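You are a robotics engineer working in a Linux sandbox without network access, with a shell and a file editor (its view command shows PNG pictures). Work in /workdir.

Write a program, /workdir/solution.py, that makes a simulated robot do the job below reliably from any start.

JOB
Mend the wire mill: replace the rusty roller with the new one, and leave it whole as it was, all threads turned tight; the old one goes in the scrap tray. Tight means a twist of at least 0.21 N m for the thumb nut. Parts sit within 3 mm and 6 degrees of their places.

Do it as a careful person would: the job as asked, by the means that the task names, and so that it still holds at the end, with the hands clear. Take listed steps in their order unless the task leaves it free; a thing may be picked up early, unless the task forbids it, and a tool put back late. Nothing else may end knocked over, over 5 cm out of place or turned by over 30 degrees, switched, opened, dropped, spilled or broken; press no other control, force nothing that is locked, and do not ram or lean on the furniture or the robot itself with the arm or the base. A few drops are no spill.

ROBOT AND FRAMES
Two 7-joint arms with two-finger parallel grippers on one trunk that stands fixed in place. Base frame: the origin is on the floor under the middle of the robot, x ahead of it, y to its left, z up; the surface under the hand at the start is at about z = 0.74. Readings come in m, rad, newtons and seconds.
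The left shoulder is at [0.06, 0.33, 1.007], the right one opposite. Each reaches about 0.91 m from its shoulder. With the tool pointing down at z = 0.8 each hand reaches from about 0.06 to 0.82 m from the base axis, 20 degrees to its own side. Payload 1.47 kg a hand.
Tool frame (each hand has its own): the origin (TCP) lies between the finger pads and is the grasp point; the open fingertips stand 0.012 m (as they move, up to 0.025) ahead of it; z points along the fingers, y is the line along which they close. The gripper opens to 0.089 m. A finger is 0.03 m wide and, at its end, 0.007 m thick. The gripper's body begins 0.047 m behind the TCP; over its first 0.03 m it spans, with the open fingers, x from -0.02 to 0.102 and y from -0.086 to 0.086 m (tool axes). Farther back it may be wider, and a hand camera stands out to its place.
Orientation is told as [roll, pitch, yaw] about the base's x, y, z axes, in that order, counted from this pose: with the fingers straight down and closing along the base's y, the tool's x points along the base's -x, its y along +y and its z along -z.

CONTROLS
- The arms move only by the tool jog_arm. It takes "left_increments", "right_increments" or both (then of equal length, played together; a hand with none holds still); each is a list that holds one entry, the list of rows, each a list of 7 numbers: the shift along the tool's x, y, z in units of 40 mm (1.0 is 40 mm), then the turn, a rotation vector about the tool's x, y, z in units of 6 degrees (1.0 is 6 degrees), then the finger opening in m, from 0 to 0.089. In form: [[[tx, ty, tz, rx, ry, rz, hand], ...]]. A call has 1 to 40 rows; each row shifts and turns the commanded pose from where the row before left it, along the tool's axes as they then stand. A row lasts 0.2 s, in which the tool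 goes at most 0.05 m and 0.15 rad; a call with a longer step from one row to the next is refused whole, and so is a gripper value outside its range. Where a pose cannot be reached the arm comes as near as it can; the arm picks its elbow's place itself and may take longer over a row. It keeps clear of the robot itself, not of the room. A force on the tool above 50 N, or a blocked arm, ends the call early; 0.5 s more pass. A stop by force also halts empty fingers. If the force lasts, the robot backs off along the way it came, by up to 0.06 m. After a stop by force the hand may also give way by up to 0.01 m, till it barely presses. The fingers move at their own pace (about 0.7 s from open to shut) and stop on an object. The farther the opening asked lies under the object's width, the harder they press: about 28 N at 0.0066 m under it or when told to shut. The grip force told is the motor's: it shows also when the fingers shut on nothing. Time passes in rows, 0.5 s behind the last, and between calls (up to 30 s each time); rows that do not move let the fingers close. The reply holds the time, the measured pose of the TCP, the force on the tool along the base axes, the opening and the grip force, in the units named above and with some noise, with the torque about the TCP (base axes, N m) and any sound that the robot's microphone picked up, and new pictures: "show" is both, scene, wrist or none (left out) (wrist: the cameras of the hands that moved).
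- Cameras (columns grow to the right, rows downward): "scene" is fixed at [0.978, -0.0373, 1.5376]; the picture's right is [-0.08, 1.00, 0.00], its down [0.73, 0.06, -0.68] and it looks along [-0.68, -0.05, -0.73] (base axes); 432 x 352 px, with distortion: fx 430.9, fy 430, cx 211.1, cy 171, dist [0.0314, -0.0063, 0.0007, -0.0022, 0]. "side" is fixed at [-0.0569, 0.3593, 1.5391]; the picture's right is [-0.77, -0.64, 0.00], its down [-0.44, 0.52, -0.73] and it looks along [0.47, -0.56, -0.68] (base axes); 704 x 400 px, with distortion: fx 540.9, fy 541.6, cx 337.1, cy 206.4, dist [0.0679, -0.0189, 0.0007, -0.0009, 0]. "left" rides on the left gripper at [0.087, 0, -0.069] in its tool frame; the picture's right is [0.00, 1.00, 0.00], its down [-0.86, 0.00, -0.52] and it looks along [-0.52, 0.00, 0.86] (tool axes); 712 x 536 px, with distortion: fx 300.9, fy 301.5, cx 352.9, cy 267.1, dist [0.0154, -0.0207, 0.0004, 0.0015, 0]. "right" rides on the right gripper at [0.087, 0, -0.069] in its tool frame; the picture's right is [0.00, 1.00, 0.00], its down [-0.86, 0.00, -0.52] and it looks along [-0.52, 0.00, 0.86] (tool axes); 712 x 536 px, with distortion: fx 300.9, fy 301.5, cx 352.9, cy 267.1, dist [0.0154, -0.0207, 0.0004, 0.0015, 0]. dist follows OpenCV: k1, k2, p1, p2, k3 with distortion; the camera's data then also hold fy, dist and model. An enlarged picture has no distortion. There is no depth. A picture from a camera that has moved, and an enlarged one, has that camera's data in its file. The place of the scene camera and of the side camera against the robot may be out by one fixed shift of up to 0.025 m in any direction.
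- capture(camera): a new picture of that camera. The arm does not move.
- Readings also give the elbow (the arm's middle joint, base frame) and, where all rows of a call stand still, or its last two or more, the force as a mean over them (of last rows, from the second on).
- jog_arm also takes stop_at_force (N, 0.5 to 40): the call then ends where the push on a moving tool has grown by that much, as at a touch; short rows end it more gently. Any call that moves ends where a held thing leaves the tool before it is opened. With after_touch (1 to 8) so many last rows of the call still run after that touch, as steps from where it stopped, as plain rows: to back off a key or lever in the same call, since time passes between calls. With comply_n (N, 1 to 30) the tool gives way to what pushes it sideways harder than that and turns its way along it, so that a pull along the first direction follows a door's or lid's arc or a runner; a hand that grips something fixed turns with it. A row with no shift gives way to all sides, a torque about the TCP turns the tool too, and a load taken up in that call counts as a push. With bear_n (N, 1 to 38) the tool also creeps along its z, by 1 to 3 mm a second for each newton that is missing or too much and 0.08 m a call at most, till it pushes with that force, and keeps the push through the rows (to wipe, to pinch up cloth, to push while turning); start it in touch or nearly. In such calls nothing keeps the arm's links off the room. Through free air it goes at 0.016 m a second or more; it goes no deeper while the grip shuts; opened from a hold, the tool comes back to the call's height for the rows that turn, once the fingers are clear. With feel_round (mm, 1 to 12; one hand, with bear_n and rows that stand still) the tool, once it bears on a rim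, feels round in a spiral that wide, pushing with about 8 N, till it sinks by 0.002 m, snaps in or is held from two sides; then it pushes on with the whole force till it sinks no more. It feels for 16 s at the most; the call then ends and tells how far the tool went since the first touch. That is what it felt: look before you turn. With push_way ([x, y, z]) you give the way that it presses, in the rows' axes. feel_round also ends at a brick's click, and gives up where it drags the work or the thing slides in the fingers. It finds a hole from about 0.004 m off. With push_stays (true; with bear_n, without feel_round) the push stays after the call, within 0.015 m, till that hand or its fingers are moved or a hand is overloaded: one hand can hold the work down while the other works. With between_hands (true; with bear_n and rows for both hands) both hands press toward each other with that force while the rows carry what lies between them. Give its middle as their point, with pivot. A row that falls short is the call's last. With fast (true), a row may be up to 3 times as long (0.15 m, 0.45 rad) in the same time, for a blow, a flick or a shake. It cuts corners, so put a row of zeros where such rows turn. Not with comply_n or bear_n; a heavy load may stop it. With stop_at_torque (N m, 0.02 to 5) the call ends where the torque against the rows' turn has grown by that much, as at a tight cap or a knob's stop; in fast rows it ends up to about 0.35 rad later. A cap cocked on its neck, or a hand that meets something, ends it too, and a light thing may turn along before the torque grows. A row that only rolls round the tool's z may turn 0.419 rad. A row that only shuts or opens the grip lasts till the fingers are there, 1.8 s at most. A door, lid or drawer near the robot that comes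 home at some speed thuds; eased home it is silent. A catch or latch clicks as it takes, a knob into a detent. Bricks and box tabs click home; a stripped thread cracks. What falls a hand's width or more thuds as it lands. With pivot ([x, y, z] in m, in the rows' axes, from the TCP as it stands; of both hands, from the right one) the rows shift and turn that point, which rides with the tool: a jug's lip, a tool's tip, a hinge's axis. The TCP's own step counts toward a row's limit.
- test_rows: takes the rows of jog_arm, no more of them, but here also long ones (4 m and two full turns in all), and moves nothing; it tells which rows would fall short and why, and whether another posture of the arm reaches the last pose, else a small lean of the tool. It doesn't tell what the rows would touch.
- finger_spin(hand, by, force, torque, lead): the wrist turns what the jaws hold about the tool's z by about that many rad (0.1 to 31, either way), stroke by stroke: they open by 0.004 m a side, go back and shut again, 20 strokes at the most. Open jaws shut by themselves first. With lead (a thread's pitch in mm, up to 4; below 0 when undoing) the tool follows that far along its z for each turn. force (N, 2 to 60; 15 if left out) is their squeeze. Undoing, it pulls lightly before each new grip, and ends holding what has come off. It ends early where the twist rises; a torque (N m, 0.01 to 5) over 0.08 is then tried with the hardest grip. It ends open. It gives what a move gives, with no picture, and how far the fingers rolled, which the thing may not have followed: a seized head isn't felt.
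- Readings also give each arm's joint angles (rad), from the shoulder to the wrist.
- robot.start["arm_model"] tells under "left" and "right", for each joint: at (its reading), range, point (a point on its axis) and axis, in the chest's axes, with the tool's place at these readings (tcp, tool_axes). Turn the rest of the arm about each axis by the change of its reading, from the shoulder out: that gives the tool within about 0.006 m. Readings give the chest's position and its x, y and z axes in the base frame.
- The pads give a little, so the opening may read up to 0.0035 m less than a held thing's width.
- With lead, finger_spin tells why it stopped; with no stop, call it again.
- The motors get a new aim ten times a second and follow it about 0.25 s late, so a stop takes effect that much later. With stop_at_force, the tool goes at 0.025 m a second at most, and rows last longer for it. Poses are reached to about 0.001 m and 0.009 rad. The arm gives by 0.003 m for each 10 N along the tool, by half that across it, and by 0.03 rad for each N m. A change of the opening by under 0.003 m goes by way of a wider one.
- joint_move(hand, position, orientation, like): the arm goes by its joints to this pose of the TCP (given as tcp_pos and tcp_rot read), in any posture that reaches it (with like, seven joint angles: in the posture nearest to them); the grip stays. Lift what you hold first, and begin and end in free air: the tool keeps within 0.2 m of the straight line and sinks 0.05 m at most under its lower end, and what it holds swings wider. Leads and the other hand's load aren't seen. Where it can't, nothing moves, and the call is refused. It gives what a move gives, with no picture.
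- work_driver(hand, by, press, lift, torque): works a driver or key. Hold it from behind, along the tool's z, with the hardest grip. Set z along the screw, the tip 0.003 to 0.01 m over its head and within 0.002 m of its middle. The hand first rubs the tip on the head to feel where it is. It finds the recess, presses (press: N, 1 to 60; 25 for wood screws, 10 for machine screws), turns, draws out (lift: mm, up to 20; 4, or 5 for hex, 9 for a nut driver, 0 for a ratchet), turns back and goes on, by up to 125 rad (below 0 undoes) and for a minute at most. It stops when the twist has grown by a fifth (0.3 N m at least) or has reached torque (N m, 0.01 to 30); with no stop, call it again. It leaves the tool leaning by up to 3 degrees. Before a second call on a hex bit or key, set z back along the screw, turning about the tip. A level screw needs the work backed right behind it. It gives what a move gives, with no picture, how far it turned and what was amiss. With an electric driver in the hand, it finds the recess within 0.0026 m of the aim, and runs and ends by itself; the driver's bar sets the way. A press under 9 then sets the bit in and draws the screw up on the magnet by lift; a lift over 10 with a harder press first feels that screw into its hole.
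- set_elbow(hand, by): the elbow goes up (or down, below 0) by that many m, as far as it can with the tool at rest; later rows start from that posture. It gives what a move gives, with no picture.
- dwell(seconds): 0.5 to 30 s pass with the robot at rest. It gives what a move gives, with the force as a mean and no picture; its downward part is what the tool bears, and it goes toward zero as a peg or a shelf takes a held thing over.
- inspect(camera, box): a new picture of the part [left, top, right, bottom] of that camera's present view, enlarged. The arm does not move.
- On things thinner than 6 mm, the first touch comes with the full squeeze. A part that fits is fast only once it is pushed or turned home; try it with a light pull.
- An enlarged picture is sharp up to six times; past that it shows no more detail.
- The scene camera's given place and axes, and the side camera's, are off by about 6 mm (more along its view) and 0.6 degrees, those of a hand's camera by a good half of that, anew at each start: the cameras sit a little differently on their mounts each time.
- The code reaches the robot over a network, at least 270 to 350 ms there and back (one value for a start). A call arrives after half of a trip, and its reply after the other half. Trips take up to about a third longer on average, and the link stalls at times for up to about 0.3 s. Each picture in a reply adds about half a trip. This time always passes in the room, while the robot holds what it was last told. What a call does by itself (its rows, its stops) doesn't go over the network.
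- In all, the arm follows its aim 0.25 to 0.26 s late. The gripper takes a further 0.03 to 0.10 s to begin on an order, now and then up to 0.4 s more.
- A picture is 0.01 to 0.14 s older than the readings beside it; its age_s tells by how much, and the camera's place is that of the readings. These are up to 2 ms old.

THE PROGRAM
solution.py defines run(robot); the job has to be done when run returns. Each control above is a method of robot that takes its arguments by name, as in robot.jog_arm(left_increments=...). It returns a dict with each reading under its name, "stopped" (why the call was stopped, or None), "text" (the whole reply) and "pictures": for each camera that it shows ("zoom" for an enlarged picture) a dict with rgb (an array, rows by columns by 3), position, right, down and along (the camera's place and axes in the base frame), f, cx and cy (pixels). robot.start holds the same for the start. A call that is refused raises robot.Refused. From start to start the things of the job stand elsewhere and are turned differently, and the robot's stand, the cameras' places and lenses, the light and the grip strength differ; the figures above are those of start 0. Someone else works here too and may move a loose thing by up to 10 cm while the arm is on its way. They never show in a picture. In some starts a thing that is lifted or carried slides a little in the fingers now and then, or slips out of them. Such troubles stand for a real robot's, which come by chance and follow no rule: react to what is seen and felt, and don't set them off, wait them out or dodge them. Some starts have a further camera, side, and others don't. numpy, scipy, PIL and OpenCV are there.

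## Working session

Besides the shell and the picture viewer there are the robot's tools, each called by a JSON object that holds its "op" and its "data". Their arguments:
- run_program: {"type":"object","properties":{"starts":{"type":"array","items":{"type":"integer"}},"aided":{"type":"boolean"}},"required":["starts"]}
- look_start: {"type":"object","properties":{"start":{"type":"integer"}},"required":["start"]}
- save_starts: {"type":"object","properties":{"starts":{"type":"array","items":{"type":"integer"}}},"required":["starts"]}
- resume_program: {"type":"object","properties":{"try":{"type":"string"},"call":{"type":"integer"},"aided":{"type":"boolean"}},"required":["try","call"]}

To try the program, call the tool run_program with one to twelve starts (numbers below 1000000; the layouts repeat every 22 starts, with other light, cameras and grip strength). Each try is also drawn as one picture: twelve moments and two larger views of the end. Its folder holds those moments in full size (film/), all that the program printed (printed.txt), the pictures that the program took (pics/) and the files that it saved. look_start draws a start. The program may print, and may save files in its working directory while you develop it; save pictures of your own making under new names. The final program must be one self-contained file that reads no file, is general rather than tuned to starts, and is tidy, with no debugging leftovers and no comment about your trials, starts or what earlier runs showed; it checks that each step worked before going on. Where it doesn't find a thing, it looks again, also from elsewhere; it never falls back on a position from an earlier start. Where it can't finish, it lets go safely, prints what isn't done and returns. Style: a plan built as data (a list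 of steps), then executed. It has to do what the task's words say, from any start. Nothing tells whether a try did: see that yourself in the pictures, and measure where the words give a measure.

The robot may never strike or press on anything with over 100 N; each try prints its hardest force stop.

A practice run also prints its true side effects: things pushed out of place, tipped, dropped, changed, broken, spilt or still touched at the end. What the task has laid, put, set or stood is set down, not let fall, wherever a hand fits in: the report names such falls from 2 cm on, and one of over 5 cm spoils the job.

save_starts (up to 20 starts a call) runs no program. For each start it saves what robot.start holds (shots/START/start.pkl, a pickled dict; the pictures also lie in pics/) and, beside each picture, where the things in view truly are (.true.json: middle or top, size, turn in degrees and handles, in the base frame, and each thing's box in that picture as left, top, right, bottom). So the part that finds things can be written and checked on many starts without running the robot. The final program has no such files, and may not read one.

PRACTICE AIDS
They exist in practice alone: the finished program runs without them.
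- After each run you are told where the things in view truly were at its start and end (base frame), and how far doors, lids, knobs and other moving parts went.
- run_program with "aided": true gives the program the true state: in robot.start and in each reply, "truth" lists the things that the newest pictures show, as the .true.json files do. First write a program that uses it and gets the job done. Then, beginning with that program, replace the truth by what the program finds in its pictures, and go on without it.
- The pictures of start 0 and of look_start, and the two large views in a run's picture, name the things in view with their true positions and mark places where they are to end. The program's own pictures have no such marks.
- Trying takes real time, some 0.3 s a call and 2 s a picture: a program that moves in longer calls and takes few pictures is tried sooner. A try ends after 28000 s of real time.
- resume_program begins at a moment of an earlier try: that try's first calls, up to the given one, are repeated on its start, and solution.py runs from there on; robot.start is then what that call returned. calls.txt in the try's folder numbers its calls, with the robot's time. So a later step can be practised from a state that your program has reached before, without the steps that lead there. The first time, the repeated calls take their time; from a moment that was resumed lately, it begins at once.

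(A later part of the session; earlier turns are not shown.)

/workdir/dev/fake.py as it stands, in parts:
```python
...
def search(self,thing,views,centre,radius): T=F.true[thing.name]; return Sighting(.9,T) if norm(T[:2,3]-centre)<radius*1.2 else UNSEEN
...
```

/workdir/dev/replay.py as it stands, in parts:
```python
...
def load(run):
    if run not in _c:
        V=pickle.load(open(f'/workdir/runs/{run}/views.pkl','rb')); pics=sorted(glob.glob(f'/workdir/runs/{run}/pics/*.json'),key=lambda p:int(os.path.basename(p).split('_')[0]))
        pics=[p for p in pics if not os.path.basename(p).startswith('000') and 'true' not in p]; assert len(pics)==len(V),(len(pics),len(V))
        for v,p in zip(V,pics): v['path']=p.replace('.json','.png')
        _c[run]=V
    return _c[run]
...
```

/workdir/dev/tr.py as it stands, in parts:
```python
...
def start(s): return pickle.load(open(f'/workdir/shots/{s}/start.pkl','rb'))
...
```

{"op": "run_program", "data": {"starts": [50,51,52,53,54,55,56,57,58,59,60,61], "aided": true}}

```text
start 50: the program ran to its end; ended at 1235 s after 502 calls; force stops 1, the hardest at 50 N; side effects: none; picture: runs/028_start50/film.png
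truly, at the start (base frame, m): new roller middle [0.539, 0.078, 0.755], turned -89.0 degrees; grooved roller middle [0.668, 0.138, 0.846], turned -45.0 degrees; mill bridge middle [0.665, 0.142, 0.869], turned -45.0 degrees; thumb nut middle [0.609, 0.197, 0.885], turned -45.0 degrees; thumb nut middle [0.721, 0.086, 0.885], turned -45.0 degrees; rusty roller middle [0.668, 0.138, 0.815], turned -45.0 degrees; scrap top [0.728, -0.113, 0.744], turned -45.0 degrees
truly, at the end (base frame, m): new roller middle [0.668, 0.139, 0.815], turned -45.0 degrees; grooved roller middle [0.667, 0.139, 0.845], turned -45.0 degrees; mill bridge middle [0.664, 0.142, 0.868], turned -45.0 degrees; thumb nut middle [0.609, 0.197, 0.885], turned -110.0 degrees; thumb nut middle [0.721, 0.086, 0.885], turned -111.0 degrees; rusty roller middle [0.725, -0.112, 0.759], turned 135.0 degrees; scrap top [0.728, -0.113, 0.744], turned -45.0 degrees
Could not unscrew the other nut: the left arm was stopped: stopped in row 11 (left hand): the force on the tool passed its limit at 50 N (the readings are from after the stop); the commanded pose is now the measured one.
Could not lay the rusty roller in the scrap tray: the rusty roller slipped out of the left hand.
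Could not put in the new roller: the new roller slipped out of the left hand.
Could not screw on the crank-side nut: the crank-side nut slipped out of the left hand.
The other nut bears 0.34 N m.
The crank-side nut bears 0.33 N m.
The mill is mended.
sim time 1234.3 calls 502 cpu 241

start 51: the program ran to its end; ended at 1329 s after 514 calls; force stops 0; side effects: none; picture: runs/028_start51/film.png
truly, at the start (base frame, m): new roller middle [0.453, 0.266, 0.755], turned -20.0 degrees; grooved roller middle [0.668, 0.138, 0.846], turned -45.0 degrees; mill bridge middle [0.665, 0.142, 0.869], turned -45.0 degrees; thumb nut middle [0.609, 0.197, 0.885], turned -45.0 degrees; thumb nut middle [0.721, 0.086, 0.885], turned -45.0 degrees; rusty roller middle [0.668, 0.138, 0.815], turned -45.0 degrees; scrap top [0.561, 0.103, 0.744], turned 133.0 degrees
truly, at the end (base frame, m): new roller middle [0.668, 0.137, 0.815], turned -45.0 degrees; grooved roller middle [0.668, 0.138, 0.845], turned -45.0 degrees; mill bridge middle [0.664, 0.142, 0.868], turned -46.0 degrees; thumb nut middle [0.609, 0.197, 0.885], turned 69.0 degrees; thumb nut middle [0.721, 0.086, 0.885], turned 73.0 degrees; rusty roller middle [0.561, 0.095, 0.759], turned -47.0 degrees; scrap top [0.562, 0.103, 0.744], turned 133.0 degrees
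Could not unscrew the other nut: the other nut slipped out of the left hand.
Could not lay the rusty roller in the scrap tray: the rusty roller slipped out of the left hand.
Could not lay the rusty roller in the scrap tray: the rusty roller is back in its seat.
Could not lay the rusty roller in the scrap tray: the rusty roller slipped out of the left hand.
Could not put in the new roller: the new roller slipped out of the left hand.
Could not put back the bridge: the fingers met something on their way to the bridge.
Could not screw on the other nut: the left arm fell short of its aim.
The other nut bears 0.35 N m.
The crank-side nut bears 0.33 N m.
The mill is mended.
sim time 1328.7 calls 514 cpu 330

start 52: the program ran to its end; ended at 1563 s after 623 calls; force stops 0; side effects: none; picture: runs/028_start52/film.png
truly, at the start (base frame, m): new roller middle [0.632, 0.194, 0.755], turned 67.0 degrees; grooved roller middle [0.52, 0.075, 0.846], turned -90.0 degrees; mill bridge middle [0.52, 0.08, 0.869], turned -90.0 degrees; thumb nut middle [0.52, 0.159, 0.885], turned -90.0 degrees; thumb nut middle [0.52, 0.001, 0.885], turned -90.0 degrees; rusty roller middle [0.52, 0.075, 0.815], turned -90.0 degrees; scrap top [0.385, -0.145, 0.744], turned -90.0 degrees; scrap tray middle [0.385, -0.145, 0.752], turned -90.0 degrees
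truly, at the end (base frame, m): new roller middle [0.52, 0.074, 0.815], turned -90.0 degrees; grooved roller middle [0.52, 0.076, 0.845], turned -90.0 degrees; mill bridge middle [0.52, 0.08, 0.868], turned -91.0 degrees; thumb nut middle [0.52, 0.159, 0.885], turned -153.0 degrees; thumb nut middle [0.52, 0.001, 0.885], turned 94.0 degrees; rusty roller middle [0.399, -0.15, 0.759], turned -90.0 degrees; scrap top [0.385, -0.145, 0.744], turned -90.0 degrees
Could not lay the rusty roller in the scrap tray: the rusty roller slipped out of the left hand.
Could not put in the new roller: the new roller slipped out of the left hand.
Could not put back the grooved roller: the grooved roller slipped out of the left hand.
Could not put back the grooved roller: the grooved roller slipped out of the left hand.
Could not screw on the crank-side nut: the crank-side nut slipped out of the left hand.
Could not screw on the other nut: the other nut slipped out of the left hand.
Could not screw on the other nut: the other nut slipped out of the left hand.
The other nut bears 0.33 N m.
The crank-side nut bears 0.35 N m.
The mill is mended.
sim time 1563.2 calls 623 cpu 379

start 53: the program ran to its end; ended at 920 s after 438 calls; force stops 0; side effects: none; picture: runs/028_start53/film.png
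truly, at the start (base frame, m): new roller middle [0.508, 0.198, 0.755], turned 32.0 degrees; grooved roller middle [0.47, 0.025, 0.846], turned -90.0 degrees; mill bridge middle [0.47, 0.03, 0.869], turned -90.0 degrees; thumb nut middle [0.47, 0.109, 0.885], turned -90.0 degrees; thumb nut middle [0.47, -0.049, 0.885], turned -90.0 degrees; rusty roller middle [0.47, 0.025, 0.815], turned -90.0 degrees; scrap top [0.335, -0.195, 0.744], turned -90.0 degrees; scrap tray middle [0.335, -0.195, 0.752], turned -90.0 degrees
truly, at the end (base frame, m): new roller middle [0.47, 0.026, 0.815], turned -90.0 degrees; grooved roller middle [0.47, 0.024, 0.845], turned -90.0 degrees; mill bridge middle [0.471, 0.03, 0.868], turned -90.0 degrees; thumb nut middle [0.47, 0.109, 0.885], turned 13.0 degrees; thumb nut middle [0.47, -0.049, 0.885], turned 36.0 degrees; rusty roller middle [0.336, -0.201, 0.759], turned -90.0 degrees; scrap top [0.335, -0.195, 0.744], turned -90.0 degrees; scrap tray middle [0.335, -0.195, 0.752], turned -90.0 degrees
Could not unscrew the crank-side nut: the crank-side nut slipped out of the left hand.
Could not put in the new roller: the new roller slipped out of the left hand.
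The other nut bears 0.47 N m.
The crank-side nut bears 0.46 N m.
The mill is mended.
sim time 919.6 calls 438 cpu 85

start 54: the program ran to its end; ended at 1353 s after 575 calls; force stops 1, the hardest at 65 N; side effects: none; picture: runs/028_start54/film.png
truly, at the start (base frame, m): new roller middle [0.565, 0.212, 0.755], turned -134.0 degrees; grooved roller middle [0.47, 0.025, 0.846], turned -90.0 degrees; mill bridge middle [0.47, 0.03, 0.869], turned -90.0 degrees; thumb nut middle [0.47, 0.109, 0.885], turned -90.0 degrees; thumb nut middle [0.47, -0.049, 0.885], turned -90.0 degrees; rusty roller middle [0.47, 0.025, 0.815], turned -90.0 degrees; scrap top [0.335, -0.195, 0.744], turned -90.0 degrees; scrap tray middle [0.335, -0.195, 0.752], turned -90.0 degrees
truly, at the end (base frame, m): new roller middle [0.47, 0.026, 0.815], turned -90.0 degrees; grooved roller middle [0.47, 0.026, 0.845], turned -90.0 degrees; mill bridge middle [0.471, 0.03, 0.868], turned -90.0 degrees; thumb nut middle [0.47, 0.109, 0.885], turned 157.0 degrees; thumb nut middle [0.47, -0.049, 0.885], turned 39.0 degrees; rusty roller middle [0.335, -0.206, 0.759], turned -89.0 degrees; scrap top [0.334, -0.206, 0.744], turned -89.0 degrees; scrap tray middle [0.334, -0.206, 0.752], turned -89.0 degrees
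Could not unscrew the crank-side nut: the crank-side nut slipped out of the left hand.
Could not take out the grooved roller: the grooved roller slipped out of the left hand.
Could not put back the bridge: the bridge slipped out of the left hand.
Could not put back the bridge: the bridge slipped out of the left hand.
Could not put back the bridge: the bridge slipped out of the left hand.
Could not screw on the other nut: the other nut slipped out of the left hand.
Could not screw on the other nut: the other nut slipped out of the left hand.
The other nut bears 0.47 N m.
The crank-side nut bears 0.33 N m.
The mill is mended.
sim time 1352.7 calls 575 cpu 246

start 55: the program ran to its end; ended at 1269 s after 555 calls; force stops 0; side effects: none; picture: runs/028_start55/film.png
truly, at the start (base frame, m): new roller middle [0.494, 0.245, 0.755], turned -139.0 degrees; grooved roller middle [0.668, 0.138, 0.846], turned -45.0 degrees; mill bridge middle [0.665, 0.142, 0.869], turned -45.0 degrees; thumb nut middle [0.609, 0.197, 0.885], turned -45.0 degrees; thumb nut middle [0.721, 0.086, 0.885], turned -45.0 degrees; rusty roller middle [0.668, 0.138, 0.815], turned -45.0 degrees; scrap top [0.728, -0.113, 0.744], turned -45.0 degrees
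truly, at the end (base frame, m): new roller middle [0.668, 0.139, 0.815], turned -45.0 degrees; grooved roller middle [0.668, 0.139, 0.845], turned -45.0 degrees; mill bridge middle [0.665, 0.142, 0.868], turned -45.0 degrees; thumb nut middle [0.609, 0.197, 0.885], turned 35.0 degrees; thumb nut middle [0.721, 0.086, 0.885], turned -151.0 degrees; rusty roller middle [0.726, -0.109, 0.759], turned 135.0 degrees; scrap top [0.728, -0.113, 0.744], turned -45.0 degrees
Could not take out the grooved roller: the grooved roller slipped out of the left hand.
Could not lay the rusty roller in the scrap tray: the rusty roller slipped out of the right hand.
Could not put back the grooved roller: the grooved roller slipped out of the left hand.
Could not screw on the crank-side nut: the crank-side nut slipped out of the left hand.
Could not screw on the crank-side nut: the left arm fell short of its aim.
The other nut bears 0.34 N m.
The crank-side nut bears 0.35 N m.
The mill is mended.
sim time 1268.7 calls 555 cpu 187

start 56: the program ran to its end; ended at 1370 s after 629 calls; force stops 0; side effects: none; picture: runs/028_start56/film.png
truly, at the start (base frame, m): new roller middle [0.361, 0.176, 0.755], turned 54.0 degrees; grooved roller middle [0.47, 0.025, 0.846], turned -90.0 degrees; mill bridge middle [0.47, 0.03, 0.869], turned -90.0 degrees; thumb nut middle [0.47, 0.109, 0.885], turned -90.0 degrees; thumb nut middle [0.47, -0.049, 0.885], turned -90.0 degrees; rusty roller middle [0.47, 0.025, 0.815], turned -90.0 degrees; scrap top [0.335, -0.195, 0.744], turned -90.0 degrees; scrap tray middle [0.335, -0.195, 0.752], turned -90.0 degrees
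truly, at the end (base frame, m): new roller middle [0.47, 0.026, 0.815], turned -90.0 degrees; grooved roller middle [0.47, 0.026, 0.845], turned -90.0 degrees; mill bridge middle [0.47, 0.03, 0.868], turned -90.0 degrees; thumb nut middle [0.47, 0.109, 0.885], turned 61.0 degrees; thumb nut middle [0.47, -0.049, 0.885], turned 76.0 degrees; rusty roller middle [0.334, -0.2, 0.759], turned -90.0 degrees; scrap top [0.335, -0.195, 0.744], turned -90.0 degrees; scrap tray middle [0.335, -0.195, 0.752], turned -90.0 degrees
Could not put in the new roller: the new roller slipped out of the left hand.
Could not put in the new roller: the left arm fell short of its aim.
Could not screw on the crank-side nut: the crank-side nut does not take to its thread.
Could not screw on the crank-side nut: the crank-side nut slipped out of the left hand.
Could not screw on the other nut: the other nut slipped out of the left hand.
The other nut bears 0.40 N m.
The crank-side nut bears 0.39 N m.
The mill is mended.
sim time 1369.5 calls 629 cpu 198

start 57: the program ran to its end; ended at 1084 s after 449 calls; force stops 0; side effects: none; picture: runs/028_start57/film.png
truly, at the start (base frame, m): new roller middle [0.55, 0.203, 0.755], turned -68.0 degrees; grooved roller middle [0.62, -0.025, 0.846], turned -90.0 degrees; mill bridge middle [0.62, -0.02, 0.869], turned -90.0 degrees; thumb nut middle [0.62, 0.059, 0.885], turned -90.0 degrees; thumb nut middle [0.62, -0.099, 0.885], turned -90.0 degrees; rusty roller middle [0.62, -0.025, 0.815], turned -90.0 degrees; scrap top [0.485, -0.245, 0.744], turned -90.0 degrees; scrap tray middle [0.485, -0.245, 0.752], turned -90.0 degrees
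truly, at the end (base frame, m): new roller middle [0.62, -0.025, 0.815], turned -90.0 degrees; grooved roller middle [0.62, -0.025, 0.845], turned -90.0 degrees; mill bridge middle [0.62, -0.02, 0.868], turned -90.0 degrees; thumb nut middle [0.62, 0.059, 0.885], turned -94.0 degrees; thumb nut middle [0.62, -0.099, 0.885], turned 43.0 degrees; rusty roller middle [0.45, -0.243, 0.759], turned 112.0 degrees; scrap top [0.45, -0.247, 0.744], turned -68.0 degrees; scrap tray middle [0.45, -0.247, 0.752], turned -68.0 degrees
Could not unscrew the other nut: the other nut slipped out of the right hand.
Could not lay the rusty roller in the scrap tray: the rusty roller slipped out of the right hand.
The other nut bears 0.34 N m.
The crank-side nut bears 0.37 N m.
The mill is mended.
sim time 1084.1 calls 449 cpu 192

start 58: the program ran to its end; ended at 1348 s after 323 calls; force stops 0; side effects: wm rusty was dropped, not set down; picture: runs/028_start58/film.png
truly, at the start (base frame, m): new roller middle [0.432, 0.216, 0.755], turned 180.0 degrees; grooved roller middle [0.668, 0.138, 0.846], turned -45.0 degrees; mill bridge middle [0.665, 0.142, 0.869], turned -45.0 degrees; thumb nut middle [0.609, 0.197, 0.885], turned -45.0 degrees; thumb nut middle [0.721, 0.086, 0.885], turned -45.0 degrees; rusty roller middle [0.668, 0.138, 0.815], turned -45.0 degrees; scrap top [0.728, -0.113, 0.744], turned -45.0 degrees
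truly, at the end (base frame, m): new roller middle [0.432, 0.216, 0.755], turned 180.0 degrees; grooved roller middle [0.527, 0.002, 0.755], turned -38.0 degrees; mill bridge middle [0.522, 0.05, 0.748], turned -39.0 degrees; thumb nut middle [0.57, 0.237, 0.748], turned -104.0 degrees; thumb nut middle [0.554, 0.292, 0.748], turned 91.0 degrees; rusty roller middle [0.511, 0.105, 0.755], turned -37.0 degrees; scrap top [0.728, -0.113, 0.744], turned -45.0 degrees
Could not unscrew the other nut: the other nut slipped out of the left hand.
Could not lift off the bridge: the bridge slipped out of the left hand.
Could not lay the rusty roller in the scrap tray: the rusty roller slipped out of the left hand.
Could not lay the rusty roller in the scrap tray: the fingers met something on their way to the grooved roller.
Could not lay the rusty roller in the scrap tray: the fingers met something on their way to the rusty roller.
Could not lay the rusty roller in the scrap tray: the fingers met something on their way to the rusty roller.
Could not lay the rusty roller in the scrap tray: the fingers met something on their way to the rusty roller.
Could not lay the rusty roller in the scrap tray: the fingers met something on their way to the rusty roller.
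Could not lay the rusty roller in the scrap tray: the fingers met something on their way to the rusty roller.
Could not lay the rusty roller in the scrap tray: the fingers met something on their way to the rusty roller.
Not done: lay the rusty roller in the scrap tray; put in the new roller; put back the grooved roller; put back the bridge; screw on the crank-side nut; screw on the other nut; tighten the other nut; tighten the crank-side nut.
sim time 1347.7 calls 323 cpu 670

start 59: the program ran to its end; ended at 1945 s after 396 calls; force stops 0; side effects: none; picture: runs/028_start59/film.png
truly, at the start (base frame, m): new roller middle [0.576, 0.072, 0.755], turned -23.0 degrees; grooved roller middle [0.668, 0.138, 0.846], turned -45.0 degrees; mill bridge middle [0.665, 0.141, 0.869], turned -45.0 degrees; thumb nut middle [0.609, 0.197, 0.885], turned -45.0 degrees; thumb nut middle [0.721, 0.086, 0.885], turned -45.0 degrees; rusty roller middle [0.668, 0.138, 0.815], turned -45.0 degrees; scrap top [0.728, -0.113, 0.744], turned -45.0 degrees
truly, at the end (base frame, m): new roller middle [0.669, 0.138, 0.815], turned -45.0 degrees; grooved roller middle [0.201, -0.088, 0.06], turned 5.0 degrees; mill bridge middle [0.509, 0.376, 0.748], turned 55.0 degrees; thumb nut middle [0.638, 0.313, 0.748], turned 56.0 degrees; thumb nut middle [0.552, 0.29, 0.748], turned 106.0 degrees; rusty roller middle [0.727, -0.111, 0.759], turned 135.0 degrees; scrap top [0.728, -0.113, 0.744], turned -45.0 degrees
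Could not lift off the bridge: the bridge slipped out of the left hand.
Could not take out the grooved roller: the grooved roller slipped out of the left hand.
Could not put back the grooved roller: the grooved roller is not to be seen.
Could not put back the grooved roller: the grooved roller is not to be seen.
Could not put back the grooved roller: the grooved roller is not to be seen.
Not done: put back the grooved roller; put back the bridge; screw on the crank-side nut; screw on the other nut; tighten the other nut; tighten the crank-side nut.
sim time 1944.7 calls 396 cpu 867

start 60: the program ran to its end; ended at 1229 s after 527 calls; force stops 0; side effects: none; picture: runs/028_start60/film.png
truly, at the start (base frame, m): new roller middle [0.547, 0.244, 0.755], turned 167.0 degrees; grooved roller middle [0.62, -0.025, 0.846], turned -90.0 degrees; mill bridge middle [0.62, -0.02, 0.869], turned -90.0 degrees; thumb nut middle [0.62, 0.059, 0.885], turned -90.0 degrees; thumb nut middle [0.62, -0.099, 0.885], turned -90.0 degrees; rusty roller middle [0.62, -0.025, 0.815], turned -90.0 degrees; scrap top [0.485, -0.245, 0.744], turned -90.0 degrees; scrap tray middle [0.485, -0.245, 0.752], turned -90.0 degrees
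truly, at the end (base frame, m): new roller middle [0.62, -0.024, 0.815], turned -90.0 degrees; grooved roller middle [0.62, -0.026, 0.845], turned -90.0 degrees; mill bridge middle [0.62, -0.021, 0.868], turned -90.0 degrees; thumb nut middle [0.62, 0.059, 0.885], turned -63.0 degrees; thumb nut middle [0.62, -0.099, 0.885], turned 48.0 degrees; rusty roller middle [0.486, -0.25, 0.759], turned -90.0 degrees; scrap top [0.485, -0.245, 0.744], turned -90.0 degrees; scrap tray middle [0.485, -0.245, 0.752], turned -90.0 degrees
Could not unscrew the other nut: the other nut slipped out of the right hand.
Could not lift off the bridge: the bridge slipped out of the right hand.
Could not take out the grooved roller: the grooved roller slipped out of the right hand.
Could not put back the grooved roller: the grooved roller slipped out of the right hand.
Could not screw on the other nut: the right arm fell short of its aim.
The other nut bears 0.41 N m.
The crank-side nut bears 0.34 N m.
The mill is mended.
sim time 1229.0 calls 527 cpu 183

start 61: the program ran to its end; ended at 881 s after 401 calls; force stops 0; side effects: none; picture: runs/028_start61/film.png
truly, at the start (base frame, m): new roller middle [0.534, 0.061, 0.755], turned 93.0 degrees; grooved roller middle [0.668, -0.074, 0.846], turned -45.0 degrees; mill bridge middle [0.665, -0.071, 0.869], turned -45.0 degrees; thumb nut middle [0.609, -0.015, 0.885], turned -45.0 degrees; thumb nut middle [0.721, -0.126, 0.885], turned -45.0 degrees; rusty roller middle [0.668, -0.074, 0.815], turned -45.0 degrees; scrap top [0.728, -0.325, 0.744], turned -45.0 degrees
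truly, at the end (base frame, m): new roller middle [0.669, -0.074, 0.815], turned -45.0 degrees; grooved roller middle [0.669, -0.074, 0.845], turned -45.0 degrees; mill bridge middle [0.665, -0.071, 0.868], turned -45.0 degrees; thumb nut middle [0.609, -0.015, 0.885], turned -23.0 degrees; thumb nut middle [0.721, -0.126, 0.885], turned -47.0 degrees; rusty roller middle [0.733, -0.328, 0.759], turned -44.0 degrees; scrap top [0.728, -0.325, 0.744], turned -45.0 degrees
Could not unscrew the crank-side nut: the crank-side nut slipped out of the right hand.
Could not put back the bridge: the bridge slipped out of the right hand.
The other nut bears 0.33 N m.
The crank-side nut bears 0.34 N m.
The mill is mended.
sim time 880.4 calls 401 cpu 90
```

```bash
cd /workdir && grep -n -B9 -A8 "passed its limit" runs/028_start50/log.txt | grep -v "  sight" | sed 's/^[0-9]*[-:]//;s/  */ /g;s/\([ (-]\)0\./\1./g' | cut -c1-210 | head -24; echo; grep -n -B7 -A3 "passed its limit" runs/028_start54/log.txt | grep -v "  sight" | sed 's/^[0-9]*[-:]//;s/  */ /g;s/\([ (-]\)0\./\1./g;s/ q \[.*\]//' | cut -c1-230 | head -24
```

```text
 242.8 #95 settle [-.804 -.154 .132 . .115 -. ]
 244.1 #96 jog l 1 [0.6091, .1977, .9095] [-.1 .1 24.8] F [0.6, -1.4, -.5] Tz .05 w .0309 25.3 q [-.01 .38 .29 1.73 -.12 1.05 -2.39] 
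 247.6 #97 jog l 13 [0.6088, .1973, .9103] [ -.2 -.2 -49.1] F [-1.4, -2.4, -.5] Tz -.02 w .0294 23.4 q [ .6 .39 -.43 1.73 .19 1.06 2.4 ] 
 247.6 #97 stroke other nut turned -4.79 height 6.68 False
 248.9 #98 jog l 3 {'stop_at_force': 5} [0.6088, .1973, .9103] [ -.2 -.2 -49. ] F [0.0, -3.1, 1.2] Tz .04 w .0294 23.4 q [ .6 .39 -.43 1.73 .19 1.06 2.4 ] stopped in row 3 (left hand): the force on the tool cha
 252.8 #99 jog l 14 [0.6083, .1975, .9095] [ .1 .3 24.6] F [-.5, -.5, -.6] Tz -.02 w .041 .2 q [-.03 .38 .31 1.73 -.13 1.05 -2.39] 
 253.9 #100 jog l 1 [0.6078, .1988, .9107] [-.3 -.2 24.9] F [0.2, .3, .8] Tz -.01 w .041 .1 q [-.03 .37 .31 1.74 -.13 1.04 -2.39] 
 253.9 #100 settle [-.053 .847 -.016 .286 -.23 -.343]
 255.3 #101 jog l 1 [0.608, .1971, .9108] [-.3 -.1 24.8] F [-.1, -3.1, -.6] Tz .01 w .0318 27.3 q [-.03 .37 .31 1.74 -.13 1.04 -2.39] 
 258.3 #102 jog l 13 [0.6091, .1976, .9125] [ .8 .3 -128.1] F [-.3, -.9, -1.8] Tz .0 w .0318 28.2 q [ .42 .36 -.22 1.75 .09 1.03 1.08] stops so far: 1, the hardest at 50 N | stopped in row 11 (left hand): the f
 258.3 #102 TROUBLE unscrew the other nut the left arm was stopped: stopped in row 11 (left hand): the force on the tool passed its limit at 50 N (the readings are from after the stop); the commanded pose is no
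 258.3 #102 ===== unscrew the other nut
 260.2 #103 jog l 1 [0.6093, .1973, .9131] [ 1. . -128.3] F [-.5, .4, -.4] Tz -.01 w .0408 .1 q [ .42 .36 -.21 1.74 .09 1.03 1.08] stops so far: 1, the hardest at 50 N
 262.0 #104 jog l 5 [0.6072, .1976, .9876] [ 1. .1 -128.3] F [0.8, .2, -.3] Tz -.02 w .0408 .0 q [ .42 .3 -.22 1.62 .07 1.22 1.09] stops so far: 1, the hardest at 50 N
 262.0 #104 travel left lack .0000 rows 27 top .988 [ 82. 90. 81. 128.] [ .564 -.236 .949 1.222]
 268.7 #105 jog l 28 [0.6087, .1987, .9495] [ .3 -.1 56.7] F [-.2, -.5, 1.0] Tz -.03 w .0408 .1 q [ .08 .34 .19 1.66 -.07 1.15 -1.87] stops so far: 1, the hardest at 50 N
 270.0 #106 jog l 1 [0.6087, .1987, .9495] [ .3 -.1 56.7] F [0.2, -.3, -.6] Tz -.02 w .0484 .1 q [ .08 .34 .19 1.66 -.07 1.15 -1.87] stops so far: 1, the hardest at 50 N
 271.4 #107 jog l 2 [0.6076, .1972, .9282] [-.3 .2 56.2] F [0.9, .0, -.1] Tz -.02 w .0484 .1 q [ .07 .35 .19 1.71 -.07 1.08 -1.88] stops so far: 1, the hardest at 50 N
 272.7 #108 jog l 1 [0.6092, .1977, .9293] [ .3 -.1 56.7] F [-.2, 1.6, .0] Tz .0 w .0484 .1 q [ .08 .35 .19 1.7 -.08 1.1 -1.86] stops so far: 1, the hardest at 50 N

1122.5 #466 way other nut ('left', 'cost .94', np.True_, np.float64(.048), '(.4362 .2475 .7677 y145 p0 r0)')
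1122.5 #466 travel left lack .0000 rows 13 top .843 [24. 27. 28. 28.] [ .385 -.216 .843 2.74 ]
1129.3 #467 jog l 13 [0.4378, .2466, .8426] [ .4 -.2 144.4] F [0.5, -.5, -.5] Tz .02 w .0412 .0 
1131.7 #468 jog l 0 swing [0.5442, .1697, .8296] [ -5.5 34. 138.9] F [-1.0, 1.2, -3.1] Tz -.05 w .0369 .0 stops so far: 1, the hardest at 65 N | stopped (left hand): the force on the tool passed its limit at 65 N (the readings are
1133.6 #469 jog l 1 [0.5475, .1713, .8325] [ -5.5 34.3 139.6] F [2.3, 2.1, .1] Tz -.16 w .0471 .1 stops so far: 1, the hardest at 65 N
1136.1 #470 jog l 7 [0.4319, .2412, .8416] [ -.5 -.2 145.2] F [0.5, -.4, .7] Tz .02 w .048 .0 stops so far: 1, the hardest at 65 N
1136.1 #470 settle [ .158 7.65 1.144 .515 -.232 -.573]
```

```bash
cd /workdir && for s in 51 55 56 60; do echo == $s; grep -v "  sight\|settle" runs/028_start$s/log.txt | grep -B4 "TROUBLE.*fell short" | sed 's/  */ /g;s/\([ (-]\)0\./\1./g' | cut -c1-330 | head -8; done
```

```text
== 51
1136.1 #412 truth thumb nut (.6, .206, .909) 149.0 0
1136.1 #412 view left 58
1136.1 #412 hold other nut 1.06 [ .349 -.421 15.95 .84 -.096 -120.276]
1137.8 #413 jog l 1 [0.6002, .2052, .9278] [ .8 . -86.8] F [-.9, .8, -1.1] Tz .01 w .0311 27.9 q [ .16 1.14 .48 .41 2.7 -1.61 -1.18] left hand out of reach, approached as far as the arm can: row 1 (row 1: joint 6 at its end (1 is at the shoulder); short by .013 m and .017 rad)
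1137.8 #413 TROUBLE screw on the other nut the left arm fell short of its aim
== 55
 889.0 #366 truth thumb nut (.532, .056, .793) -115.0 90
 889.0 #366 view left 45
 889.0 #366 hold crank-side nut 1.06 [-12.984 .828 20.22 33.283 123.518 15.701]
 891.0 #367 jog l 2 [0.5496, .0485, .7796] [ -.4 -36. 154.7] F [0.1, -1.2, -1.6] Tz .01 w .0316 28.6 q [ .46 1.34 .2 .46 -.14 1.98 .11] left hand out of reach, approached as far as the arm can: row 2 (row 2: the arm is stretched; short by .016 m and .017 rad)
 891.0 #367 TROUBLE screw on the crank-side nut the left arm fell short of its aim
== 56
 465.5 #179 hold new roller .79 [ -2.429 -.105 33.49 -62.795 63.58 127.258]
 465.5 #179 spot new roller (-.2000 -.1400 .0186 y140 p-0 r-27) (.3197 .2053 .7785 y-162 p45 r-40)
 465.5 #179 travel left lack .0000 rows 14 top .945 [33. 51. 40. 54.] [ .288 -.448 .818 3.896]
 471.8 #180 jog l 30 [0.3563, .1366, .9431] [ -6.2 42.1 171. ] F [-.6, 1.1, -6.1] Tz .04 w .0292 24.9 q [-.06 -1.1 1.1 2.93 .8 .47 .17] left hand out of reach, approached as far as the arm can: row 17 (row 17: the arm would meet the robot's body; short by .009 m and .07 rad)
 471.8 #180 TROUBLE put in the new roller the left arm fell short of its aim
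== 60
1023.8 #414 jog r 1 [0.4453, .1497, .795] [ -.2 -37.8 -75.3] F [-.6, -.3, -.9] Tz .05 w .0296 25.2 q [ 1.13 1.39 -.31 .38 -.17 1.85 -.83] right hand out of reach, approached as far as the arm can: row 1 (row 1: the arm is stretched; short by .007 m and .07 rad)
1024.8 #415 jog r 1 [0.4453, .1497, .795] [ -.2 -37.8 -75.3] F [0.4, .2, -.8] Tz -.02 w .0296 25.4 q [ 1.13 1.39 -.31 .38 -.17 1.85 -.83] right hand out of reach, approached as far as the arm can: row 1 (row 1: the arm is stretched; short by .007 m and .07 rad)
1025.9 #416 jog r 1 [0.4453, .1497, .795] [ -.2 -37.8 -75.3] F [-.5, .5, -1.2] Tz .01 w .0296 25.8 q [ 1.13 1.39 -.31 .38 -.17 1.85 -.83] right hand out of reach, approached as far as the arm can: row 1 (row 1: the arm is stretched; short by .007 m and .07 rad)
1027.0 #417 jog r 5 {'stop_at_force': 4} [0.4451, .1484, .7937] [ -.4 -37.9 -75.3] F [0.3, .3, -.3] Tz .0 w .0296 26.1 q [ 1.13 1.41 -.3 .34 -.17 1.87 -.83] right hand out of reach, approached as far as the arm can: row 1 (row 1: the arm is stretched; short by .003 m and .017 rad)
1027.0 #417 TROUBLE screw on the other nut the right arm fell short of its aim
```

```bash
cd /workdir && grep -c "passed its limit" runs/02[2-8]*/log.txt | grep -v ":0" | tr '\n' ' '; echo; grep -h "passed its limit" runs/02[2-8]*/log.txt | grep " jog " | sed 's/  */ /g' | awk '{print $1,$2,$3,$4,$5,$6, $(NF-18),$(NF-17),$(NF-16),$(NF-15)}' | head -20; grep -v "  sight\|settle" runs/028_start54/log.txt | awk '$1>=1075 && $1<=1140' | grep "jog\|way\|spot\|TROUBLE" | sed 's/  */ /g;s/\([ (-]\)0\./\1./g;s/F \[.*w / w /;s/{.*}/S/' | cut -c1-140 | tail -22
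```

```text
runs/022_start17/log.txt:2 runs/024_start25/log.txt:2 runs/028_start50/log.txt:2 runs/028_start54/log.txt:1 
812.2 #348 jog r 26 [0.6074, limit at 50 N
393.8 #151 jog l 10 {'push_way': limit at 54 N
258.3 #102 jog l 13 [0.6091, limit at 50 N
1131.7 #468 jog l 0 swing limit at 65 N
1095.8 #450 jog l 15 [0.3717, .2056, .81] [ . 55.8 -147.3]  w .0411 .1 q [ .67 .63 .48 2.59 1.62 -1.25 .04] 
1097.1 #451 jog l 1 [0.3727, .2052, .8101] [ . 55.9 -147.3]  w .0483 .0 q [ .66 .63 .48 2.59 1.62 -1.25 .04] 
1097.1 #452 way other nut ('left', 'cost 6.64', np.False_, np.float64(.048), '(.4236 .2403 .7680 y-146 p56 r-0)')
1101.1 #453 jog l 6 S [0.3925, .2172, .7925] [ -.1 55.9 -145.8]  w .0483 .1 q [ .64 .69 .41 2.55 1.55 -1.24 .06] 
1103.9 #454 jog l 10 S [0.4231, .2412, .7683] [ -.1 55.9 -145.8]  w .0483 .0 q [ .6 .76 .31 2.54 1.39 -1.21 .1 ] 
1104.9 #455 jog l 1 [0.424, .2404, .7682] [ -.1 55.9 -145.8]  w .0483 .0 q [ .6 .76 .31 2.54 1.39 -1.21 .1 ] 
1106.2 #456 jog l 1 [0.4239, .2404, .7682] [ .8 56.1 -145.2]  w .0295 23.9 q [ .6 .76 .31 2.54 1.39 -1.21 .12] 
1106.2 #457 spot other nut (-.2150 -.0350 .0110 y35 p0 r-0) (.4465 .2545 .7633 y-145 p-33 r0)
1112.7 #458 jog l 16 [0.4476, .2528, .803] [ .1 -33.5 -145.4]  w .0295 24.1 q [-.48 1.09 .87 1.43 2.8 -1.34 -2.17] 
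1114.5 #460 jog l 1 [0.4472, .2526, .7983] [ . -33.5 -145.4]  w .0295 23.8 q [-.48 1.09 .87 1.42 2.8 -1.33 -2.17] 
1116.5 #461 jog l 6 S [0.4468, .2547, .773] [ .6 -33.4 -145.2]  w .0295 24.6 q [-.49 1.14 .85 1.43 2.77 -1.29 -2.18] 
1118.3 #462 jog l 10 S [0.446, .2549, .7691] [ .5 -33.3 -145.2]  w lies on the row's line, as far along as the tool got
1119.3 #463 jog l 1 [0.4466, .2546, .7709] [ .6 -33.3 -145.2]  w .0295 24.1 q [-.49 1.14 .85 1.43 2.76 -1.28 -2.18] 
1120.6 #464 jog l 1 [0.4465, .2543, .7708] [ .6 -33.3 -145.2]  w .0412 .1 q [-.49 1.14 .85 1.43 2.76 -1.28 -2.18] 
1122.5 #465 jog l 5 [0.479, .2778, .8343] [ .6 -33.3 -145.3]  w .0412 .0 q [-.48 1.13 .9 1.22 2.77 -1.49 -2.21] 
1122.5 #466 way other nut ('left', 'cost .94', np.True_, np.float64(.048), '(.4362 .2475 .7677 y145 p0 r0)')
1129.3 #467 jog l 13 [0.4378, .2466, .8426] [ .4 -.2 144.4]  w .0412 .0 q [-.65 .7 1.21 1.99 2.37 -1.03 -2.83] 
1131.7 #468 jog l 0 swing [0.5442, .1697, .8296] [ -5.5 34. 138.9]  w the measured one
1133.6 #469 jog l 1 [0.5475, .1713, .8325] [ -5.5 34.3 139.6]  w .0471 .1 q [-.19 .28 .66 2.31 1.62 -.09 -1.92] stops so far: 1, the hardest
1136.1 #470 jog l 7 [0.4319, .2412, .8416] [ -.5 -.2 145.2]  w .048 .0 q [ .21 -.08 .03 2.53 -.01 .69 -.36] stops so far: 1, the hardest at 
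1136.1 #471 way other nut ('left', 'cost -.06', np.True_, np.float64(.048), '(.4365 .2477 .7675 y145 p-0 r-0)')
1138.7 #472 jog l 1 [0.4361, .2463, .8415] [ .3 -.1 144.6]  w .048 .0 q [ .2 -.07 .02 2.52 .01 .7 -.41] stops so far: 1, the hardest at 65 N
```

```bash
cd /workdir && python3 - <<'EOF'
import glob,re,numpy as np
rows=[]
for f in sorted(glob.glob('runs/02[2-8]*/log.txt')):
    last={}
    for l in open(f):
        m=re.search(r' jog (\w) (\d+) (swing)?.*?\[([-\d., ]+)\] \[.*q \[(.*?)\]',l)
        if not m: continue
        q=np.array(m.group(5).split(),float); s=m.group(1)
        if m.group(3) and s in last and float(l.split()[0])>20: rows.append((np.abs(q-last[s]).max(),f[5:-8],l.split()[0],m.group(4),last[s],q))
        last[s]=q
print(len(rows), 'swings; in natural steps:')
np.set_printoptions(precision=1,suppress=True,linewidth=200)
for r in sorted(rows,key=lambda r:-r[0])[:12]: print(r[1],r[2],r[3][-6:],r[4],r[5])
print(np.percentile([r[0] for r in rows],[10,50,75,90]))
EOF
python3 -c "
import pickle,numpy as np
s=pickle.load(open('/workdir/shots/0/start.pkl','rb')); m=s['arm_model']['left']
for k in m: print(k,np.round(m[k],3).tolist())"
```

```text
488 swings; in natural steps:
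028_start51 1157.3 0.8406 [-0.3  0.6  0.6  1.7  2.8 -0.9 -1.2] [ 0.1  0.1 -0.1  2.4 -0.   0.7  1.7]
022_start5 1837.1 1.1006 [ 2.1  0.7 -2.7  2.2  0.2  1.6 -0.3] [-0.4 -0.6 -0.   2.2 -0.   1.5  0. ]
024_start27 835.9 1.0975 [ 1.7  0.8 -2.5  2.2  0.4  1.7 -0.5] [-0.4 -0.6 -0.   2.2  0.   1.5  0. ]
027_start46 2069.2 1.0493 [-2.3 -0.7  1.9  1.3  0.7  1.6  1.4] [ 0.   0.4 -0.   1.3  0.   1.5  1.8]
026_start37 1117.4 0.8413 [-1.3  0.7  1.4  2.2 -0.9  1.   1.6] [ 0.1  0.1 -0.1  2.3  0.   0.7  1. ]
025_start27 134.6 1.0508 [ 0.7  0.7 -1.4  1.3  0.7  1.6 -2.2] [-0.1  0.4 -0.   1.3 -0.   1.4 -1.8]
026_start31 474.4 1.0996 [ 0.8 -1.  -0.7  2.1 -0.6  1.8  0.7] [-0.4 -0.6 -0.   2.2 -0.   1.5  0. ]
024_start28 1554.4 1.0477 [ 1.8 -1.1 -0.7  2.3 -0.6  1.7 -1. ] [ 0.6 -0.7  0.   2.4  0.   1.4 -1.8]
022_start10 4862.5 1.1004 [ 0.7 -0.9 -0.7  2.1 -0.5  1.7  0.6] [-0.4 -0.6 -0.   2.2 -0.   1.5  0. ]
022_start10 5776.0 7, 1.1 [ 0.7 -0.9 -0.7  2.2 -0.5  1.7  0.6] [-0.4 -0.6 -0.   2.2  0.   1.5  0. ]
022_start10 2638.3 1.0993 [ 0.7 -0.9 -0.7  2.1 -0.5  1.7  0.6] [-0.4 -0.6 -0.   2.2  0.   1.5  0. ]
022_start10 458.0 1.1026 [ 0.7 -0.9 -0.7  2.1 -0.5  1.7  0.6] [-0.4 -0.6 -0.   2.2 -0.   1.6  0. ]
[0.5 0.7 0.8 0.9]
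at [0.918, -0.338, -0.261, 1.85, -0.086, 1.618, -2.475]
range [[-3.054, 3.054], [-2.025, 2.059], [-3.054, 3.054], [-0.052, 3.159], [-3.054, 3.054], [-1.658, 3.107], [-3.054, 3.054]]
point [[0.06, 0.33, 0.0], [0.06, 0.33, 0.0], [0.001, 0.407, 0.276], [0.041, 0.377, 0.293], [0.311, 0.173, 0.387], [0.311, 0.173, 0.387], [0.371, 0.126, 0.29]]
axis [[0.0, 0.0, -1.0], [0.794, 0.608, 0.0], [0.202, -0.263, -0.944], [0.619, 0.78, -0.086], [-0.785, 0.618, -0.048], [0.618, 0.786, 0.0], [-0.0, -0.0, 1.0]]Traceback (most recent call last):
  File "<string>", line 4, in <module>
    for k in m: print(k,np.round(m[k],3).tolist())
                        ~~~~~~~~^^^^^^^^
    return _wrapfunc(a, 'round', decimals=decimals, out=out)
    return _wrapit(obj, method, *args, **kwds)
    result = getattr(arr, method)(*args, **kwds)
numpy._core._exceptions._UFuncOutputCastingError: Cannot cast ufunc 'multiply' output from dtype('float64') to dtype('bool') with casting rule 'same_kind'
```

```bash
cd /workdir && cat > dev/sway.py <<'EOF'
import glob,re,numpy as np,pickle
from scipy.spatial.transform import Rotation as R
s=pickle.load(open('/workdir/shots/0/start.pkl','rb'))
def fk(side,q):
    m=s['arm_model'][side]; T=np.eye(4)
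    for a,p,w,x in zip(m['at'],m['point'],m['axis'],q):
        M=np.eye(4); M[:3,:3]=R.from_rotvec(np.array(w)/np.linalg.norm(w)*(x-a)).as_matrix(); M[:3,3]=p-M[:3,:3]@p; T=T@M
    E=np.eye(4); E[:3,:3]=np.array(m['tool_axes']).T; E[:3,3]=m['tcp']; return T@E
P=np.array([[0,0,.025,1],[.11,0,-.06,1],[0,.06,-.03,1],[0,-.06,-.03,1]]).T
rows=[]
for f in sorted(glob.glob('runs/02[4-8]*/log.txt')):
    last={}
    for l in open(f):
        m=re.search(r' jog (\w) (\d+) (swing)?.*?\[([-\d., ]+)\] \[.*q \[(.*?)\]',l)
        if not m: continue
        q=np.array(m.group(5).split(),float); sd={'l':'left','r':'right'}[m.group(1)]
        if m.group(3) and sd in last and float(l.split()[0])>20:
            a=last[sd]; D=np.array([(fk(sd,a+(q-a)*t)@P-fk(sd,a)@P)[:3] for t in np.linspace(0,1,11)])
            rows.append((max(abs(a[2]),abs(a[4])),np.linalg.norm(D[:,:2],axis=1).max()*1e3,-D[:,2].min()*1e3,fk(sd,a)[2,3]+1.007))
        last[sd]=q
rows=np.array(rows)
for lo,hi in ((.5,.6),(.6,.7),(.7,.8),(.8,.9),(.9,1.1),(1.1,1.5),(1.5,4)):
    r=rows[(rows[:,0]>=lo)&(rows[:,0]<hi)]
    if len(r): print(lo,hi,len(r),'low',(r[:,3]<1.04).sum(),'side',np.percentile(r[:,1],[50,100]).round(),'down',np.percentile(r[:,2],[50,100]).round())
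EOF
python3 dev/sway.py; grep -B6 -A1 "passed its limit" runs/022_start17/log.txt | grep -v "  sight" | sed 's/  */ /g;s/\([ (-]\)0\./\1./g' | cut -c1-150 | head -7
```

```text
0.5 0.6 96 low 49 side [ 5. 14.] down [ 7. 16.]
0.6 0.7 69 low 24 side [ 4. 21.] down [10. 17.]
0.7 0.8 49 low 12 side [ 5. 30.] down [14. 22.]
0.8 0.9 6 low 3 side [ 4. 14.] down [16. 32.]
0.9 1.1 12 low 3 side [10. 22.] down [27. 43.]
1.1 1.5 2 low 1 side [44. 61.] down [84. 99.]
1.5 4 4 low 2 side [128. 214.] down [ 28. 265.]
 807.4 #344 jog r 1 [0.6088, -.0158, .9157] [ .1 .1 -40.1] F [0.4, .4, .6] Tz -.03 w .0321 28.0 q [-.04 .77 .85 1.32 -.57 1.29 -1.62] 
 808.5 #345 jog r 1 [0.6086, -.0147, .9153] [ .1 .1 -40.1] F [0.0, .1, -1.4] Tz -.01 w .0321 27.9 q [-.03 .77 .85 1.32 -.57 1.29 -1.62] 
 809.5 #346 jog r 1 [0.6089, -.0158, .9147] [ .1 .1 -40.1] F [1.0, -.3, -1.0] Tz .0 w .0321 27.8 q [-.04 .77 .85 1.33 -.57 1.29 -1.62] 
 809.5 #346 settle [-.461 -.298 .698 .047 -.057 -.015]
 810.9 #347 jog r 6 {'stop_at_force': 3} [0.6079, -.0156, .9129] [ .3 .3 -40.1] F [-.7, .1, .3] Tz -.01 w .0316 27.8 q [-.04 .77 .85 1.34 -.57 1.28 -1
 810.9 #347 on stud [ .453 -.761 -9.501 -.182 .172 -.014]
 812.2 #348 jog r 26 [0.6074, -.0132, .913] [ .7 .7 -45.8] F [-.1, -.1, -1.9] Tz .0 w .0316 27.4 q [-.04 .76 .84 1.35 -.55 1.26 -1.52] stops so far: 1
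```

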